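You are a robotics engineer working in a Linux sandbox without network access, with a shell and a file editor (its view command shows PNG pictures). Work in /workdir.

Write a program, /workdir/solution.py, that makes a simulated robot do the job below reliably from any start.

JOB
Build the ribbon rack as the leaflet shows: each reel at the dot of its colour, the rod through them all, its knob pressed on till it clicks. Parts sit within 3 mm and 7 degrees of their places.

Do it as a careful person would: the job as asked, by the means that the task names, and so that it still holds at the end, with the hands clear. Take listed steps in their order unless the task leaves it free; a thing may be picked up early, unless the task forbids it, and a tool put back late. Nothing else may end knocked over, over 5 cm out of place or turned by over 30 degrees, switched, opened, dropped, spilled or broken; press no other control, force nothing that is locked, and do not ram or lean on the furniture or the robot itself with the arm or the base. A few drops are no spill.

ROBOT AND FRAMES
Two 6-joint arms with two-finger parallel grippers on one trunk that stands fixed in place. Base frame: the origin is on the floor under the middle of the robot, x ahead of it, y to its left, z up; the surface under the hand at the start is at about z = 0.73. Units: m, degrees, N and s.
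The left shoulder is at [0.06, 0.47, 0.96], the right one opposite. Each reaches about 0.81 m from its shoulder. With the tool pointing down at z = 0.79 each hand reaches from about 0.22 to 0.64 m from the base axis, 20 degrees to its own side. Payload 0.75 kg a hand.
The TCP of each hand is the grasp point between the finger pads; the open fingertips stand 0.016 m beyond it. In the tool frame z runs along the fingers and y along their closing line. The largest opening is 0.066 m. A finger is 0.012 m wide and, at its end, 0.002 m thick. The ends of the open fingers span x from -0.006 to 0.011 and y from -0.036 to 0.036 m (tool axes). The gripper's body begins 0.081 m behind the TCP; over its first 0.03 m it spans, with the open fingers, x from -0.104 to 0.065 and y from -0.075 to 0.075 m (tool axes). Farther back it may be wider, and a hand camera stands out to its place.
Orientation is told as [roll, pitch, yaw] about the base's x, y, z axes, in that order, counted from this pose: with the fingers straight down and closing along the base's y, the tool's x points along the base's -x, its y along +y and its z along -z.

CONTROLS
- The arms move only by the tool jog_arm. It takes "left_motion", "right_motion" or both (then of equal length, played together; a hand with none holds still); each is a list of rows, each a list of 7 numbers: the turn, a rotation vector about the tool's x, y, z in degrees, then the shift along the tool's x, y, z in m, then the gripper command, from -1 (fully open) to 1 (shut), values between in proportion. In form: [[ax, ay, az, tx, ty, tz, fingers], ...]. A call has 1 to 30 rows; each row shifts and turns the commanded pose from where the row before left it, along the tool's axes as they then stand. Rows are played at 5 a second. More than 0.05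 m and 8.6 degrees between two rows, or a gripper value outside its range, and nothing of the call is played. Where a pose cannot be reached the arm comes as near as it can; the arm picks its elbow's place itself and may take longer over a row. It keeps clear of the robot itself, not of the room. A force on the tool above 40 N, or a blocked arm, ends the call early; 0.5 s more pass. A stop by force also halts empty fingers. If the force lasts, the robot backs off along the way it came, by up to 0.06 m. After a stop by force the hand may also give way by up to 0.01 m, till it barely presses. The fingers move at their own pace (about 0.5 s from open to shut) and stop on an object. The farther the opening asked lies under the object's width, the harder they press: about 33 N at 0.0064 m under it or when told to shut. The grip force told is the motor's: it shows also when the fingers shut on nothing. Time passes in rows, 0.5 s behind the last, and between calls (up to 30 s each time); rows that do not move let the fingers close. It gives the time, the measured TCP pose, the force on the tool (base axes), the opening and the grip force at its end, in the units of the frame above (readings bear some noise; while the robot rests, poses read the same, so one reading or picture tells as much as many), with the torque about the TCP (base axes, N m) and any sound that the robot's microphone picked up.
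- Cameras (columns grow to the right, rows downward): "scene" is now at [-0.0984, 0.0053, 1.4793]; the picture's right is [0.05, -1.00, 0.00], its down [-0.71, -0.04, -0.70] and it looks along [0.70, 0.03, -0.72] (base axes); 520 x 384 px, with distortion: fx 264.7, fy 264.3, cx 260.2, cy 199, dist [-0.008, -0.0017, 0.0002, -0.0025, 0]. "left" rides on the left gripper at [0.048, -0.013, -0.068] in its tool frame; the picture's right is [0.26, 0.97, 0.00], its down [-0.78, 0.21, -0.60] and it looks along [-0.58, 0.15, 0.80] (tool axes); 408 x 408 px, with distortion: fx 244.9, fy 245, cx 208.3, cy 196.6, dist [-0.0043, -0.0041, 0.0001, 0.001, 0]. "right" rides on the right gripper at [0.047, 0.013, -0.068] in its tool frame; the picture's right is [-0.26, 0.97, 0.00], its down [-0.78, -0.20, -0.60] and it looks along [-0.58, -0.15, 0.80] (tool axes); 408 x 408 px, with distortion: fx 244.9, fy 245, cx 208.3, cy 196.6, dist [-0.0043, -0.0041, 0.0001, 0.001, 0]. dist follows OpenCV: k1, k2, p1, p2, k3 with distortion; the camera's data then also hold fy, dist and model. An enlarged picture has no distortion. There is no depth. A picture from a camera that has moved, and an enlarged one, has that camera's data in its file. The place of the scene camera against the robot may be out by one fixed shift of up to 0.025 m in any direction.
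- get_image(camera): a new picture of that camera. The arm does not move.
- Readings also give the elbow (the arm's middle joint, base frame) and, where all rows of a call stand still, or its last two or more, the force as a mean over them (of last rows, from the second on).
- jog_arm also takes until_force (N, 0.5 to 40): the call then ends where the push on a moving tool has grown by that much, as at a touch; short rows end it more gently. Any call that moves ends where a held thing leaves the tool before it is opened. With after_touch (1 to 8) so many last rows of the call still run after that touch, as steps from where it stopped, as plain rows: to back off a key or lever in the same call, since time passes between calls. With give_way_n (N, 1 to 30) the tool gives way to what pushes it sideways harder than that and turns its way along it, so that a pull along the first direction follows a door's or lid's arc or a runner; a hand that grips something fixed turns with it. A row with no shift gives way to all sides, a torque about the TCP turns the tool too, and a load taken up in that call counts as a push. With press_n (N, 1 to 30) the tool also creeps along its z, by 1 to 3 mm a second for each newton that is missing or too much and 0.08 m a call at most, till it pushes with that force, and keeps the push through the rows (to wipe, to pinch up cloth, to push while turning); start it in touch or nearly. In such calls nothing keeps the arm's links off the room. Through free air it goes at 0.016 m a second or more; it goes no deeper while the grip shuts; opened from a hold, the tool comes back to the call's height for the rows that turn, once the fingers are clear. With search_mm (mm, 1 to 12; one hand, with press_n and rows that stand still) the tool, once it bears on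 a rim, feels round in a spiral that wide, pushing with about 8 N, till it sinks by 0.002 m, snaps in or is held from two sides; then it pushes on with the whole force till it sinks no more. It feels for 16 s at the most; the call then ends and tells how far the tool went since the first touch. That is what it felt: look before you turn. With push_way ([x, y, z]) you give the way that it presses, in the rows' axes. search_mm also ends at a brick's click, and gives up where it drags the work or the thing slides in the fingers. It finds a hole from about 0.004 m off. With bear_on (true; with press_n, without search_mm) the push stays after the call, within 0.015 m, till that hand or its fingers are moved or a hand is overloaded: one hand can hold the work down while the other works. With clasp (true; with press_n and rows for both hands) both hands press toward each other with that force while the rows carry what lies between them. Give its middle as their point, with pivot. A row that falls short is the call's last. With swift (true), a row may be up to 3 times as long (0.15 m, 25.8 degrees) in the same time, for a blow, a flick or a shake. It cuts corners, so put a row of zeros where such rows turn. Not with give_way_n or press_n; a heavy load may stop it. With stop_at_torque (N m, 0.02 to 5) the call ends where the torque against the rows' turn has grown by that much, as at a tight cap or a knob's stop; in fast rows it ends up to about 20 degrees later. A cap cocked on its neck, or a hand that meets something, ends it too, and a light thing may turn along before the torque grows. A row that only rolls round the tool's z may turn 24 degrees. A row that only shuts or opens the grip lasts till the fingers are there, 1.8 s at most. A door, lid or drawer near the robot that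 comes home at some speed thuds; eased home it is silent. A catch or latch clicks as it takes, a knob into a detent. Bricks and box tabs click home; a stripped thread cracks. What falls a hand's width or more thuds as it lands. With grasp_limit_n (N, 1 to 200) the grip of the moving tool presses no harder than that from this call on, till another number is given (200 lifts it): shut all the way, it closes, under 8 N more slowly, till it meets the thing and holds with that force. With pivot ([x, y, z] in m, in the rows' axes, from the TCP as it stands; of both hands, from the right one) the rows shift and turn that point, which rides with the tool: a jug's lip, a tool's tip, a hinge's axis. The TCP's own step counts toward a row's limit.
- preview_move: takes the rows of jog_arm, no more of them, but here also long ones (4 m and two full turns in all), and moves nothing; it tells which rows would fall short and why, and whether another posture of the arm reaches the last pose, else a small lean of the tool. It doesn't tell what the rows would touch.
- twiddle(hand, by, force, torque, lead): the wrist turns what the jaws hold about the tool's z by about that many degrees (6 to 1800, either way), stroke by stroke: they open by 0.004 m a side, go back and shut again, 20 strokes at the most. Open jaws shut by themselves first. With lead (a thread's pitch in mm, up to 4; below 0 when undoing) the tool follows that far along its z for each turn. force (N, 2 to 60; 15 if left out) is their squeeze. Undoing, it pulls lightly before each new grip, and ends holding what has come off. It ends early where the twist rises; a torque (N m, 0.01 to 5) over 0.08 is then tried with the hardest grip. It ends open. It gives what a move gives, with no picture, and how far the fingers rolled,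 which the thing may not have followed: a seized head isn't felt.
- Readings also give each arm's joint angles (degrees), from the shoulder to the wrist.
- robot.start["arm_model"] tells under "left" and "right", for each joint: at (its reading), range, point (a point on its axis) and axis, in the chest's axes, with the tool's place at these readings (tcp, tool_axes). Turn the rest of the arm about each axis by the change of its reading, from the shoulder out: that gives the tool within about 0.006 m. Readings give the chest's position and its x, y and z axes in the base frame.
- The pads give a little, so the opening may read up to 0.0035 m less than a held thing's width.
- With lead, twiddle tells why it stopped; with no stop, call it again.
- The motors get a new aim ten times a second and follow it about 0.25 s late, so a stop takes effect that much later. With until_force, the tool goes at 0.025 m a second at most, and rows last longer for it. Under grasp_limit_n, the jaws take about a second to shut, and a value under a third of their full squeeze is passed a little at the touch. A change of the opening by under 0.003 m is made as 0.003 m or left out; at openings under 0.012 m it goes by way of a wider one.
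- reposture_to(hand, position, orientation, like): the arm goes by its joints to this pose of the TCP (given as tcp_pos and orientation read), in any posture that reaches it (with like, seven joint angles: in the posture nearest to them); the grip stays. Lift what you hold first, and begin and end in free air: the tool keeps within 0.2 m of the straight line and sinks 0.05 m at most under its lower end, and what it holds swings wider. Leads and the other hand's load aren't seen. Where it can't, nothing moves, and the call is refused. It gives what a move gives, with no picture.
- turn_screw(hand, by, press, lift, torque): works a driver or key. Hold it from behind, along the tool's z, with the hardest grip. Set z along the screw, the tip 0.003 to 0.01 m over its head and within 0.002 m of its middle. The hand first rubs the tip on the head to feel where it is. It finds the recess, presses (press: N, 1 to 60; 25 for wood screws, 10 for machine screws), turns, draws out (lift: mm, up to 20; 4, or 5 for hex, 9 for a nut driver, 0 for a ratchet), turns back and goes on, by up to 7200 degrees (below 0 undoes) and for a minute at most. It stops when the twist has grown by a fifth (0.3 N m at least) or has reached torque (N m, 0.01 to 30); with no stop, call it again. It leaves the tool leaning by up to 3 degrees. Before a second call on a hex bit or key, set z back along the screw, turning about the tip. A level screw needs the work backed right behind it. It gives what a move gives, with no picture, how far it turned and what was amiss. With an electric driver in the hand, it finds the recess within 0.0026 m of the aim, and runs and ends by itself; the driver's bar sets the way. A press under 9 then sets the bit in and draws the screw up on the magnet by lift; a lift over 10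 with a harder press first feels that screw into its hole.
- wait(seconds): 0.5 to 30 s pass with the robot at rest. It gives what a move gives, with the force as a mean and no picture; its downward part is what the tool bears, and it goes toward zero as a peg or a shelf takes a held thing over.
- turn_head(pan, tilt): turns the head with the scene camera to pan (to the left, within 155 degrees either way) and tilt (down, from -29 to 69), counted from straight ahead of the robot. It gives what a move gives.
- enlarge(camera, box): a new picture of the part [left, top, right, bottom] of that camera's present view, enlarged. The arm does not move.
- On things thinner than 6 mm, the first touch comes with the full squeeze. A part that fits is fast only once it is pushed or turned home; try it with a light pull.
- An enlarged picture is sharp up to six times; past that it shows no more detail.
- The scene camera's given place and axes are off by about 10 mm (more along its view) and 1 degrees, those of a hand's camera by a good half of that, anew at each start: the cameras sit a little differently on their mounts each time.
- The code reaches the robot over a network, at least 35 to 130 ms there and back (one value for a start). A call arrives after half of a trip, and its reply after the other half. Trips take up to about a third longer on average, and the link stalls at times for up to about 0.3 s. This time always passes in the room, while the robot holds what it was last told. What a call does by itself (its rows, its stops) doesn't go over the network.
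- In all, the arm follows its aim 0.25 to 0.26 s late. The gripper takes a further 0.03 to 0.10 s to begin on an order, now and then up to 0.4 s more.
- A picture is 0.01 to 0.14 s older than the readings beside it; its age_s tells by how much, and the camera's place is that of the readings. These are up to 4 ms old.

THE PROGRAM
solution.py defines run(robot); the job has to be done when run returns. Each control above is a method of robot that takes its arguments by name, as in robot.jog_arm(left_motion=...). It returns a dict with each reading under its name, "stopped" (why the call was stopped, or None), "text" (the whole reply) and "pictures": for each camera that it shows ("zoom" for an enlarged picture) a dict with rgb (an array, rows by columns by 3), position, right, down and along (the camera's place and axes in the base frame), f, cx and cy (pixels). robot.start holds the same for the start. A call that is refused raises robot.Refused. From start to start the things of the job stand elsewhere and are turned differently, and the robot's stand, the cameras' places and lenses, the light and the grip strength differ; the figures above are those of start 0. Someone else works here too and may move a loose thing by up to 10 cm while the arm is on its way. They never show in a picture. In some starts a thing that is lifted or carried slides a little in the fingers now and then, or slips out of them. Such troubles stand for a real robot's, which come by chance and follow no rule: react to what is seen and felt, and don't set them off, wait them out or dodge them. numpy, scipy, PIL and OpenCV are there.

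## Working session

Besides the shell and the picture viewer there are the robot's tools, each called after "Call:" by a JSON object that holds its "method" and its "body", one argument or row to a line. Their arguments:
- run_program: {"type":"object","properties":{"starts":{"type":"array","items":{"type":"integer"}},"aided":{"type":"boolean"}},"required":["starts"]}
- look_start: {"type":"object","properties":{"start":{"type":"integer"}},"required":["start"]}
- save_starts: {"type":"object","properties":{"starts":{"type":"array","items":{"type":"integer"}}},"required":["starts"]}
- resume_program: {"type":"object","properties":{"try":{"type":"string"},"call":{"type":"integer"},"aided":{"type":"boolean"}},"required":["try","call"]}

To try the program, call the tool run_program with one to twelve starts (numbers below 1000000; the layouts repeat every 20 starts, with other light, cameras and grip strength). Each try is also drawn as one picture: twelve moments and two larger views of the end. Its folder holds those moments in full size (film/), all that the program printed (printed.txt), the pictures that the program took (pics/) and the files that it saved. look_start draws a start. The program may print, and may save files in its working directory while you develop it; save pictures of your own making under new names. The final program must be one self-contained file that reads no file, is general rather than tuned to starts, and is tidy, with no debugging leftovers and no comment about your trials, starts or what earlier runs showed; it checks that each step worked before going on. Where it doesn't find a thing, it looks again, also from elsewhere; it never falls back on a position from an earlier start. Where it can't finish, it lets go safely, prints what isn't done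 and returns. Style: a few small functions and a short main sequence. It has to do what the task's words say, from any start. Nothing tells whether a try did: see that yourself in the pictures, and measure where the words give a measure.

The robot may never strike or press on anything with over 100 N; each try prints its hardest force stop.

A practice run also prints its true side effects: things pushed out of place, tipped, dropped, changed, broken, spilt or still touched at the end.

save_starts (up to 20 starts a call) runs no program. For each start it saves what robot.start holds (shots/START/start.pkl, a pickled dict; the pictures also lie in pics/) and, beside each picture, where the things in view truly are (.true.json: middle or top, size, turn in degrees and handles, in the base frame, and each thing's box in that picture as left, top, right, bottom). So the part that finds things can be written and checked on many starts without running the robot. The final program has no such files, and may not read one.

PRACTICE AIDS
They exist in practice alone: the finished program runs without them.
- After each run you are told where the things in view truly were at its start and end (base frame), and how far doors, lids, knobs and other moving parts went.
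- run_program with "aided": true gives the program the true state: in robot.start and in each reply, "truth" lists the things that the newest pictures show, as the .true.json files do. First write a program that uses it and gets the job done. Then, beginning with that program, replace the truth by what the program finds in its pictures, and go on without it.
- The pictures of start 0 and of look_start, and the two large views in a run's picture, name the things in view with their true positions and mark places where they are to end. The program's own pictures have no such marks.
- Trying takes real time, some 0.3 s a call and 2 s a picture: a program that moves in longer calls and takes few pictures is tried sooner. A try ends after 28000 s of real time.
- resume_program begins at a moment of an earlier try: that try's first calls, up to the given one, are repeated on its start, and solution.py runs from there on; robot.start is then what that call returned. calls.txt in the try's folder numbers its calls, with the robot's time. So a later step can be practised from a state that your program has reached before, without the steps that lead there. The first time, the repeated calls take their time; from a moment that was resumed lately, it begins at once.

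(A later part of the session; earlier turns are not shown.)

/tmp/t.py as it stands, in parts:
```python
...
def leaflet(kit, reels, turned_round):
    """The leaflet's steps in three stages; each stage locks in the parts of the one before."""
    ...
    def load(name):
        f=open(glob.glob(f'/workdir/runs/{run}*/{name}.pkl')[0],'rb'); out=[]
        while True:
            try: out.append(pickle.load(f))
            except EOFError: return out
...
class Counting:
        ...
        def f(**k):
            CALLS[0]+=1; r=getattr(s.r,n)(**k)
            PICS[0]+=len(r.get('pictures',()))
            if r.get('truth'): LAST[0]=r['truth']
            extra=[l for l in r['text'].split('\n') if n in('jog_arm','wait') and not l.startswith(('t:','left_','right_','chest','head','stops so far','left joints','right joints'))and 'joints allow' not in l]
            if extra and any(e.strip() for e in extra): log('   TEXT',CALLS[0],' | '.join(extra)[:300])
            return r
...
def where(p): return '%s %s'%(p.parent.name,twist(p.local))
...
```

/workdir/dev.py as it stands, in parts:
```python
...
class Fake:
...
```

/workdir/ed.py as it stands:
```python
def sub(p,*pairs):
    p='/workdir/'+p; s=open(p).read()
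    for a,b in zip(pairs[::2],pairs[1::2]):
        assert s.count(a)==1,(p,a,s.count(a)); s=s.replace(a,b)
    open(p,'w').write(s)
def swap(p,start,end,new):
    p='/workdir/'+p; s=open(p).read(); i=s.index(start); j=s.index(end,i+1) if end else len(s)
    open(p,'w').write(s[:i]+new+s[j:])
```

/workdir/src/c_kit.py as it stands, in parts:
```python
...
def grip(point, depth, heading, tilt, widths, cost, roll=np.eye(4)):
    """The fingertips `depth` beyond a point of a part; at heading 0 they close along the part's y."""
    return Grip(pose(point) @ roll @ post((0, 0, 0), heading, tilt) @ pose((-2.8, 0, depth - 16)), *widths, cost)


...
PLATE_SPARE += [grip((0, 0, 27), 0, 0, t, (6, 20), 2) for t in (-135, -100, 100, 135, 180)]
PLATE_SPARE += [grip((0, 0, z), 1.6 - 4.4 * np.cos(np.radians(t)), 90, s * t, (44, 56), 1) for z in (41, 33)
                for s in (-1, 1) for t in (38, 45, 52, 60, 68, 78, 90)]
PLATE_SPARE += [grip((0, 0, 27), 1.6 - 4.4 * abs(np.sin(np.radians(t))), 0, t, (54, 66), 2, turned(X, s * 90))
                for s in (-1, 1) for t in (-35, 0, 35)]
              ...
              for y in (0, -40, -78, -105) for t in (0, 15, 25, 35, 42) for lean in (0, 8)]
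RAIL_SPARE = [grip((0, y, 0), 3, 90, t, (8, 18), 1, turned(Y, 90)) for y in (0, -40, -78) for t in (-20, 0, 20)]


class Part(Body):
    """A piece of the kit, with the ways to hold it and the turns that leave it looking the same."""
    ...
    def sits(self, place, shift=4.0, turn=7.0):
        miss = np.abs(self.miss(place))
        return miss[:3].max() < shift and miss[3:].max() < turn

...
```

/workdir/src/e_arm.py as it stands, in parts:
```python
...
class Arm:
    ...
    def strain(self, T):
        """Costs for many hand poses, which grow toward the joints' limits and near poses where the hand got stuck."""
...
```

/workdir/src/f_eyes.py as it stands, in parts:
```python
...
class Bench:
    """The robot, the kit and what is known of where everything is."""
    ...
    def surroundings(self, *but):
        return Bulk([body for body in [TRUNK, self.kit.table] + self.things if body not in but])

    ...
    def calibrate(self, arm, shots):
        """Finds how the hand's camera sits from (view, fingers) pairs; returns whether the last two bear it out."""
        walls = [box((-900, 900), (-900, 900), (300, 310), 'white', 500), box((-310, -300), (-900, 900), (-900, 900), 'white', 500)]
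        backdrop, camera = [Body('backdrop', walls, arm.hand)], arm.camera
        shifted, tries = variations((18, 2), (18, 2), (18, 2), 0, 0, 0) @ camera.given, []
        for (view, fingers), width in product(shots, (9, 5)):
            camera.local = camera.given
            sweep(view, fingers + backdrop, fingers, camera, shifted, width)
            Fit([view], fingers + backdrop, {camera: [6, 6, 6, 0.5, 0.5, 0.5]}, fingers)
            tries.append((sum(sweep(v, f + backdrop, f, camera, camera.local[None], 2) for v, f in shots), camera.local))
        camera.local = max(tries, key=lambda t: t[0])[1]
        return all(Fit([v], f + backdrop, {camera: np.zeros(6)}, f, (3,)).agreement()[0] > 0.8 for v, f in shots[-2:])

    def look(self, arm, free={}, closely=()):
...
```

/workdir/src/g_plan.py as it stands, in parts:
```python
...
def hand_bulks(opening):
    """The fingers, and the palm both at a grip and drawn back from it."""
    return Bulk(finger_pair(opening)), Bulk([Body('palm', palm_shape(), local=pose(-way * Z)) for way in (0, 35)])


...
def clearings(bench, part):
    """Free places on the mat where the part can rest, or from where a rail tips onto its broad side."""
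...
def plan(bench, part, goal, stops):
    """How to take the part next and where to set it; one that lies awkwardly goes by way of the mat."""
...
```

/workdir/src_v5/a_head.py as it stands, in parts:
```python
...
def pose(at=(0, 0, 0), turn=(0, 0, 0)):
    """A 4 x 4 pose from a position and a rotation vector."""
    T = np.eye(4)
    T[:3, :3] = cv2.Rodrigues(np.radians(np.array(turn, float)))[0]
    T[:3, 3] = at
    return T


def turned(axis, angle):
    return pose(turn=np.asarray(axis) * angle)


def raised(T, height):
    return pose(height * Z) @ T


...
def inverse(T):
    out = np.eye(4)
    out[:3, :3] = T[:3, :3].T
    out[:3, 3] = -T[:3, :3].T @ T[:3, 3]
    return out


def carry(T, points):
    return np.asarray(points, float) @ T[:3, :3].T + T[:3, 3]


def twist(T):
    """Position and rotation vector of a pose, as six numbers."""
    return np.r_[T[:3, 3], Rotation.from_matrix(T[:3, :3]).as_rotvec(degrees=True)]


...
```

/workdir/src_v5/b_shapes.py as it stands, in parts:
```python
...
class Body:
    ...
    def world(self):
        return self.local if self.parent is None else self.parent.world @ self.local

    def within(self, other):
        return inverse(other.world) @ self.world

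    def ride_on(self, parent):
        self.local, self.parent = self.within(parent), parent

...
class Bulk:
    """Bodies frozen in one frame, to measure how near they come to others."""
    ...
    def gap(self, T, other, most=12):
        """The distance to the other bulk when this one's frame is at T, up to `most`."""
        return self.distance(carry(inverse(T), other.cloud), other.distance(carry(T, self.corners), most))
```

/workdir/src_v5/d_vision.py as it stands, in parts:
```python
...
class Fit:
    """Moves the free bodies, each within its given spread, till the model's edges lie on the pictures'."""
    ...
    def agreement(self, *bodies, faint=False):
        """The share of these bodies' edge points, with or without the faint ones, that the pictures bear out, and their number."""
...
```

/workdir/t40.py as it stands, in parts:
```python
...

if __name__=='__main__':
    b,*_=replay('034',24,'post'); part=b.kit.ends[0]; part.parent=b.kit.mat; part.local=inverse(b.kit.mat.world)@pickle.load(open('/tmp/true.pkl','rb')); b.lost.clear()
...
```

```bash
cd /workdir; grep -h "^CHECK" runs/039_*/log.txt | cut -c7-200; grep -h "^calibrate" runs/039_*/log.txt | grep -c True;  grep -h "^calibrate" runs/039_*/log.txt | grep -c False
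```

```text
left off [ 6.3  0.5 -6.6  0.3  0.4  0.1] | 14: 0.92/159 tip [ 0.2 -0.0 -0.5] | 45: 0.97/173 tip [ 0.2 -0.0 -0.5] | 66: 0.97/173 tip [ 0.1 -0.0 -0.2]
right off [-2.8  3.2 -2.4  0.4 -0.1  0.1] | 14: 0.99/155 tip [ 0.3  0.1 -1.0] | 45: 0.98/176 tip [ 0.0 -0.0 -0.2] | 66: 0.98/175 tip [-0.0  0.0 -0.0]
left off [ 0.1  4.0 -2.5 -0.1  0.4 -0.2] | 14: 0.90/153 tip [ 0.5 -0.3 -1.4] | 45: 0.96/168 tip [ 0.0 -0.0 -0.2] | 66: 0.97/175 tip [ 0.0  0.0 -0.0]
right off [-2.0  1.2 -0.2  0.1  0.1 -0.1] | 14: 1.00/168 tip [ 1.0  0.3 -2.5] | 45: 0.98/189 tip [-0.1  0.0 -0.1] | 66: 0.98/183 tip [ 0.1  0.0 -0.2]
left off [ 5.2 -2.8 -1.5  0.4  0.3 -0.2] | 14: 0.88/178 tip [-0.1  0.0 -0.2] | 45: 0.98/185 tip [-0.0 -0.0 -0.1] | 66: 0.99/175 tip [-0.0  0.0  0.0]
right off [ 5.7  2.6  6.4 -0.2  0.4 -0.4] | 14: 0.93/123 tip [ 0.0 -0.0 -0.2] | 45: 0.98/186 tip [-0.1 -0.0  0.1] | 66: 0.97/176 tip [ 0.0  0.0 -0.0]
left off [-0.8  5.4 -1.0 -0.7 -0.1  0.1] | 14: 0.93/153 tip [ 0.1 -0.1 -0.3] | 45: 0.96/170 tip [-0.0  0.0 -0.0] | 66: 0.96/174 tip [ 0.0 -0.0 -0.1]
right off [-6.4 -1.5  4.8 -0.4 -0.2 -0.2] | 14: 0.96/187 tip [ 0.1 -0.0 -0.4] | 45: 0.97/190 tip [-0.0  0.0  0.0] | 66: 0.98/166 tip [ 0.0  0.0 -0.0]
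left off [-1.5  3.2  1.5 -0.2  0.0 -0.2] | 14: 0.94/160 tip [ 0.7 -0.3 -1.8] | 45: 0.96/184 tip [-0.1  0.0  0.1] | 66: 0.97/172 tip [-0.1  0.0  0.2]
right off [-3.6  4.7 -6.6  0.3 -0.0  0.5] | 14: 0.95/149 tip [ 0.4  0.0 -1.1] | 45: 0.98/167 tip [-0.2 -0.0  0.6] | 66: 0.99/169 tip [ 0.1  0.0 -0.1]
left off [ 2.7  0.9 -3.7  0.1  0.6  0.2] | 14: 0.99/160 tip [ 1.4 -0.4 -3.4] | 45: 0.97/174 tip [ 0.1 -0.1 -0.4] | 66: 0.96/177 tip [-0.0 -0.0 -0.1]
right off [-8.0 -0.3 -5.2 -0.3 -0.4 -0.0] | 14: 0.97/166 tip [ 0.3  0.0 -0.9] | 45: 0.99/170 tip [ 0.0  0.0 -0.1] | 66: 1.00/165 tip [ 0.1  0.0 -0.2]
left off [ -1.9   5.7 -11.2  -0.5   0.1  -0.7] | 14: 0.97/123 tip [ 0.3 -0.2 -1.0] | 45: 0.99/151 tip [-0.1  0.0  0.3] | 66: 0.99/159 tip [ 0.0  0.0 -0.0]
right off [  5.3   1.4 -12.3  -0.0   0.0   0.2] | 14: 0.94/110 tip [ 0.1  0.1 -0.3] | 45: 0.97/151 tip [ 0.2  0.0 -0.3] | 66: 0.96/161 tip [ 0.3  0.1 -0.6]
left off [ 1.1 -2.6  5.3 -0.1  0.2  0.4] | 14: 0.95/189 tip [ 0.1 -0.2 -0.6] | 45: 0.96/193 tip [-0.1 -0.1  0.1] | 66: 0.99/176 tip [-0.0 -0.0 -0.1]
right off [ 5.4 -3.8  4.0  0.2  0.3  0.4] | 14: 0.91/151 tip [-0.1  0.1 -0.1] | 45: 0.99/187 tip [-0.0 -0.0 -0.0] | 66: 0.99/171 tip [ 0.0  0.0 -0.0]
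left off [ 0.8  5.5  2.7 -0.1  0.5 -0.4] | 14: 0.99/156 tip [ 0.4 -0.2 -1.4] | 45: 0.96/185 tip [-0.0 -0.0 -0.2] | 66: 0.96/172 tip [ 0.0  0.0 -0.1]
right off [-2.1 -2.6 -4.4 -0.0  0.4 -0.4] | 14: 0.99/175 tip [ 0.5  0.1 -1.2] | 45: 0.98/178 tip [ 0.1  0.0 -0.2] | 66: 0.99/174 tip [-0.1 -0.0  0.1]
left off [ 1.5  2.8 -7.8  0.3  0.4 -0.1] | 14: 0.98/148 tip [ 0.6 -0.2 -1.7] | 45: 0.98/162 tip [ 0.3 -0.1 -0.8] | 66: 0.97/173 tip [-0.0  0.0 -0.0]
right off [-3.7 -3.1  6.8 -0.3 -0.3  0.6] | 14: 0.99/191 tip [ 0.0 -0.0 -0.2] | 45: 0.98/196 tip [-0.1 -0.0  0.4] | 66: 1.00/172 tip [-0.1 -0.0  0.3]
left off [-2.7 -1.7  2.7 -0.3  0.5  0.8] | 14: 0.98/184 tip [ 0.2 -0.2 -0.7] | 45: 0.96/185 tip [-0.1 -0.0  0.1] | 66: 0.98/173 tip [ 0.0 -0.0 -0.0]
right off [-0.7  7.4  1.0  0.3  0.1  0.3] | 14: 0.93/149 tip [ 0.1  0.0 -0.4] | 45: 0.98/170 tip [ 0.1  0.0 -0.3] | 66: 0.98/172 tip [ 0.2  0.0 -0.4]
left off [ 1.1 -3.7  5.8 -0.1 -0.1  0.7] | 14: 0.93/194 tip [ 0.8 -0.2 -1.6] | 45: 0.98/184 tip [-0.0 -0.0  0.1] | 66: 0.99/175 tip [ 0.1 -0.0 -0.2]
right off [ 2.4  2.4 -3.1 -0.8 -0.2  0.3] | 14: 0.98/146 tip [ 0.4  0.2 -1.2] | 45: 0.97/178 tip [ 0.2  0.1 -0.4] | 66: 0.98/174 tip [ 0.1  0.0 -0.1]
24
0
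```

```bash
cd /workdir && python3 - <<'EOF'
from ed import *
sub('src/f_eyes.py','''        return all(Fit([v], f + backdrop, {camera: np.zeros(6)}, f, (3,)).agreement()[0] > 0.8 for v, f in shots[-2:])
''','''        fits = [Fit([v], f + backdrop, {camera: [1, 1, 1, 0.2, 0.2, 0.2]}, f, (3,)) for v, f in shots[-2:]]
        return all(fit.agreement()[0] > 0.8 for fit in fits)
''')
EOF
cat > t56.py <<'EOF'
"""crude physics: parts dropped over the rack -> drops.pkl"""
from dev import *
from multiprocessing import Pool
mats=pickle.load(open('mats.pkl','rb'))
def scene(n,idx):
    b=Bench(Fake(n)); kit=b.kit; kit.mat.local=mats[n][0]; kit.base.local=pose((56,8*np.sign(mats[n][1][1,3]),0))
    rev=n in (1,3,19); reels=[kit.reels[k] for k in (4,0,5,2,3,1)]
    steps=sum(leaflet(kit,reels[::-1] if rev else reels,rev),[])
    for s in steps[:idx]: s.part.parent,s.part.local=kit.base,s.goal.local
    kit.knob.clicked=idx>14
    return b,steps,steps[idx]
def one(seed):
    rng=np.random.default_rng(seed); n=int(rng.integers(20)); idx=int(rng.choice([0,1,2,3,4,5,6,0,2,4,7,8,9,10,11,12,7,10,13,14,15,16]))
    b,steps,step=scene(n,idx); part=step.part; kit=b.kit
    bulk,others=Bulk([part],part.world),b.surroundings(part)
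    keep=np.linalg.norm(others.cloud-step.goal.world[:3,3],axis=1)<260; others.cloud=others.cloud[keep]
    share=rng.choice([0,0,rng.uniform(0,.7)]); G=step.goal.world.copy()
    if idx==13: G=G@pose((0,-rng.uniform(0,250),0))
    if idx==14: G=G@pose((0,30,0))
    G[:2,3]+=share*(part.world[:2,3]-G[:2,3])+rng.normal(size=2)*(14,8)
    T=raised(G,75)@pose(part.middle,rng.normal(size=3)*(25,10,12) if part.size<150 else rng.normal(size=3)*(4,20,4))@pose(-part.middle)
    while bulk.gap(T,others,6)>1: T=raised(T,-max(.7,bulk.gap(T,others,6)*.9))
    e=lambda T:carry(T,part.middle)[2]+4*max(0,-bulk.gap(T,others,1))
    E=e(T); good=np.zeros(6)
    for k in range(2200):
        sc=2.0*(1-k/2400)*rng.choice([1,.4,.15]); d=rng.normal(size=6)*sc*np.r_[.7,.7,1,np.full(3,100/part.size)]*(rng.random(6)<.6)+good*(k%2)
        c=carry(T,part.middle); N=pose(c+d[:3],d[3:])@pose(-c)@T; En=e(N)+.08*np.linalg.norm(d[:2])
        if En<E: T,E,good=N,e(N),.7*good+.5*d
        else: good*=.93
    return dict(seed=seed,n=n,idx=idx,local=inverse(kit.mat.world)@T)
if __name__=='__main__':
    with Pool(2) as p: D=p.map(one,range(int(sys.argv[1])),1)
    pickle.dump(D,open('drops.pkl','wb'))
EOF
cat > t57.py <<'EOF'
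"""plans for drops.pkl"""
from t56 import *
import time
def setup(d):
    b,steps,step=scene(d['n'],d['idx']); part=step.part; kit=b.kit
    part.parent,part.local=kit.mat,d['local']
    if (np.abs(carry(part.within(kit.base), part.middle)[:2]) < (62, 125)).all(): part.ride_on(kit.base)
    return b,steps,step
def test(d):
    b,steps,step=setup(d); part=step.part; kit=b.kit; t=time.time(); R=part.within(kit.base)
    legs='%d n%d #%d %s at %s up %s: '%(d['seed'],d['n'],d['idx'],part.name,carry(R,part.middle).round(0),R[2,:3].round(1))
    for _ in range(6):
        if part.sits(step.goal): break
        stops=[p for p in step.stops if not any(q.sits(p,8,180) for q in kit.parts if q is not part)]
        try: w=plan(b,part,step.goal,stops)
        except Stuck: legs+='XXXX'; break
        legs+='%.0f%s a%d>%s | '%(w.cost,w.arm.name[0],w.grip.across,w.place.parent.name[0])
        part.parent,part.local=w.place.parent,w.place.local
    return legs+'%.0fs'%(time.time()-t)
if __name__=='__main__':
    D=pickle.load(open('drops.pkl','rb'))
    if len(sys.argv)>1: D=[D[int(a)] for a in sys.argv[1:]]
    with Pool(2) as p:
        for o in p.imap(test,D): print(o.replace('. ',' ').replace('.]',']'),flush=True)
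EOF
export OMP_NUM_THREADS=1 OPENBLAS_NUM_THREADS=1; time python3 t56.py 100 && (python3 t57.py > t57.out 2>&1 &) ; sleep 120; cat t57.out | wc -l
```

```text
86
real	1m29.419s
user	2m53.771s
sys	0m0.284s
```

```bash
cd /workdir && sleep 15; grep -c XXXX t57.out; grep XXXX t57.out | sort -k4,4 | cut -c1-130; echo; grep -v XXXX t57.out | awk '{print $4}' | sort | uniq -c
```

```text
7
19 n11 #4 divider at [-12  -9  40] up [-0.1 -1  -0.1]: XXXX13s
46 n10 #14 knob at [ 14 142  11] up [ 0  -1  -0.1]: XXXX4s
64 n10 #15 rail at [84 -5  5] up [0.3 0  0.9]: XXXX2s
98 n6 #15 rail at [123  -3  -4] up [-0.2 -0   1 ]: XXXX1s
26 n17 #7 reel at [119 -83  10] up [-0.1  1  -0.2]: XXXX19s
86 n19 #10 reel at [115  31  11] up [-0.2  1  -0.2]: XXXX13s
87 n12 #9 reel at [ 95 -14  12] up [-0 -1  0]: XXXX17s

     27 divider
     11 end
      4 knob
      8 rail
     37 reel
      5 rod
```

```bash
cd /workdir && python3 - <<'EOF'
from ed import *
sub('src/c_kit.py','''PLATE_SPARE += [grip((0, 0, z), 1.6 - 4.4 * np.cos(np.radians(t)), 90, s * t, (44, 56), 1) for z in (41, 33)
                for s in (-1, 1) for t in (38, 45, 52, 60, 68, 78, 90)]
''','''PLATE_SPARE += [grip((0, 0, z), 1.6 - 4.4 * abs(np.cos(np.radians(t))), 90, s * t, (44, 56), 1) for s in (-1, 1)
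                for z, t in [*product((41, 33), (38, 45, 52, 60, 68, 78, 90)), *product((42,), (102, 114, 125, 135))]]
''',
'''RAIL_SPARE = [grip((0, y, 0), 3, 90, t, (8, 18), 1, turned(Y, 90)) for y in (0, -40, -78) for t in (-20, 0, 20)]
''','''RAIL_SPARE = [grip((0, y, 0), 3, 90, t, (8, 18), 1, turned(Y, 90)) for y in (0, -40, -78) for t in (-20, 0, 20)]
RAIL_SPARE += [grip((0, -105, 0), 0, 90, t, (across, 20), 3, turned(Y, roll + lean)) for t in (35, 52)
               for across, roll in ((12, 0), (8, 90)) for lean in (-12, 0, 12)]
''')
EOF
cat > t58.py <<'EOF'
from t57 import *
D=pickle.load(open('drops.pkl','rb'))
d=D[int(sys.argv[1])] if sys.argv[1]!='55' else None
if d: b,steps,step=setup(d)
else:
    b,steps,step=scene(15,0); step.part.parent=b.kit.base; step.part.local=pose((47.8,118.9,37.6),(89,3.7,-13.9))
part=step.part; others=b.surroundings(part)
print(twist(part.within(b.kit.base)),carry(part.world,part.middle))
for arm in b.arms:
  for n,g in enumerate([*part.grips,*part.spare]):
    P=part.world@part.turns@g.pose; c=np.where(P[:,2,2]<-.2,arm.strain(P),np.inf); f,p=hand_bulks(g.opening)
    ok=np.flatnonzero(c<np.inf)
    if len(ok):
        r=[(min(p.gap(P[k],others),2.5*(f.gap(P[k],others,5)+6)),p.gap(P[k],others),f.gap(P[k],others,5),c[k],np.degrees(np.arccos(-P[k,2,2]*.9999))) for k in ok]
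        print(arm.name[0],n,'across',g.across,'best',np.array(max(r)[1:]).round(1))
print(len(clearings(b,part)))
try: w=plan(b,part,step.goal,step.stops); print(w.cost,w.arm.name,twist(w.place.local))
except Stuck as e: print(e)
EOF
export OMP_NUM_THREADS=1 OPENBLAS_NUM_THREADS=1; python3 t57.py 19 46 64 98; python3 t58.py 55 | tail -8; python3 t58.py 46; python3 t58.py 19
```

```text
19 n11 #4 divider at [-12  -9  40] up [-0.1 -1  -0.1]: 21r a44>m | 9r a44>m | 3r a6>b | 16s
46 n10 #14 knob at [ 14 142  11] up [ 0  -1  -0.1]: XXXX6s
64 n10 #15 rail at [84 -5  5] up [0.3 0  0.9]: XXXX2s
98 n6 #15 rail at [123  -3  -4] up [-0.2 -0   1 ]: XXXX1s
[ 47.8 118.9  37.6  89.    3.7 -13.9] [571.09  46.11 777.17]
l 55 across 54 best [12.   4.3  4.6 23.9]
l 56 across 54 best [12.   4.3  3.9 23.9]
l 63 across 11 best [12.   5.   1.2 28.9]
l 74 across 11 best [12.   5.   1.2 28.9]
14
no hand can bring the end to its place
[ 14.01 141.77  10.83 -90.02 -40.01  35.86] [481.86 136.29 749.85]
l 7 across 22 best [12.   4.5  0.7  6.3]
l 8 across 22 best [12.   4.8  1.1 25.1]
l 9 across 22 best [12.   4.3  1.8 40.5]
l 10 across 22 best [ 7.4  0.9  2.3 45.3]
l 11 across 22 best [-8.6  3.6  1.3 64.1]
l 12 across 22 best [-14.8  -4.1   3.1  78.2]
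11
no hand can bring the knob to its place
[-27.43 -30.95  42.97 -89.79  35.18 -19.68] [ 507.31 -114.34  779.25]
r 31 across 44 best [12.  -2.3  3.1 10.4]
r 32 across 44 best [12.  -2.3  1.4 19.9]
r 33 across 44 best [12.  -1.4  1.3 30.2]
r 34 across 44 best [ 8.5 -0.9  2.1 39.9]
r 49 across 44 best [12.  -2.4  2.1 10.4]
r 50 across 44 best [12.  -2.4  0.8 19.9]
r 51 across 44 best [ 6.8 -1.4  1.1 30.2]
r 52 across 44 best [ 8.6 -0.9  2.  39.9]
r 53 across 54 best [12.  -6.4  2.2 27.2]
r 58 across 54 best [12.  -7.1  2.3 27.2]
77
20.5787092457035 right [-124.09 -150.91    3.05   84.92   35.18   35.18]
```

```bash
cd /workdir && ls && wc -l src/*.py && cat build.sh d.sh sum.sh
```

```text
Cr.pkl
F.json
P.json
__pycache__
build.sh
calib.py
calib2.py
calib3.py
cams.pkl
d.sh
dev.py
drop.sh
drops.pkl
e1.pkl
ed.py
exp
kin0.py
mats.pkl
mont.py
pics
r.sh
runs
search_cases.pkl
shots
solution.py
src
src_v1
src_v2
src_v3
src_v4
src_v5
start0
stitch.py
sum.sh
t1.py
t10.py
t11.py
t12.py
t13.py
t14.py
t15.py
t16.py
t17.py
t18.py
t19.py
t2.py
t20.py
t21.py
t22.py
t23.py
t24.py
t25.py
t26.py
t27.py
t28.py
t29.py
t3.py
t30.py
t31.py
t32.py
t33.py
t34.py
t35.py
t36.py
t37.py
t38.py
t39.py
t4.py
t40.py
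t41.py
t42.py
t43.py
t44.py
t45.py
t46.py
t47.py
t48.py
t49.py
t5.py
t50.py
t51.py
t52.py
t53.py
t54.py
t55.py
t56.py
t57.out
t57.py
t58.py
t6.py
t7.py
t8.py
t9.py
x.sh
xlib.py
  101 src/a_head.py
  140 src/b_shapes.py
  190 src/c_kit.py
  280 src/d_vision.py
  240 src/e_arm.py
  190 src/f_eyes.py
   93 src/g_plan.py
  384 src/h_moves.py
  154 src/z_main.py
 1772 total
#!/bin/sh
# usage: build.sh [tail file]  (default: src/z_main.py)
cd /workdir; cat src/[a-y]_*.py ${1:-src/z_main.py} > solution.py; python3 -m py_compile solution.py
#!/bin/sh
cd /workdir; cat ${1:-src/z_main.py} exp/debug.py > /tmp/t.py; ./build.sh /tmp/t.py
#!/bin/sh
# compact summary of debug logs
for r in "$@"; do for d in /workdir/runs/$r*; do echo "== $(basename $d)"; cat $d/printed.txt; awk '
/^plan/{pl=pl" "substr($4,1,3)substr($7,1,1); if($0~/-> mat/)pl=pl"m"} /^  s.* attempt /{a++} /^put/{if(a>1)pl=pl"*"a; a=0}
/^!!|TEXT|^END|^locate|^set_aside|False|Traceback|Error/&&!/^match/{if(pl!="")print "  ",pl; pl=""; k=$1 $2 $5 $6 ($2=="DROP"||$1=="locate_part"?$4 $NF:""); if(++seen[k]<=3||$1=="END")print substr($0,1,150); else skipped++} END{if(skipped)print "(" skipped " repeats)"}' $d/log.txt | uniq | head -${N:-30}; done; done
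```

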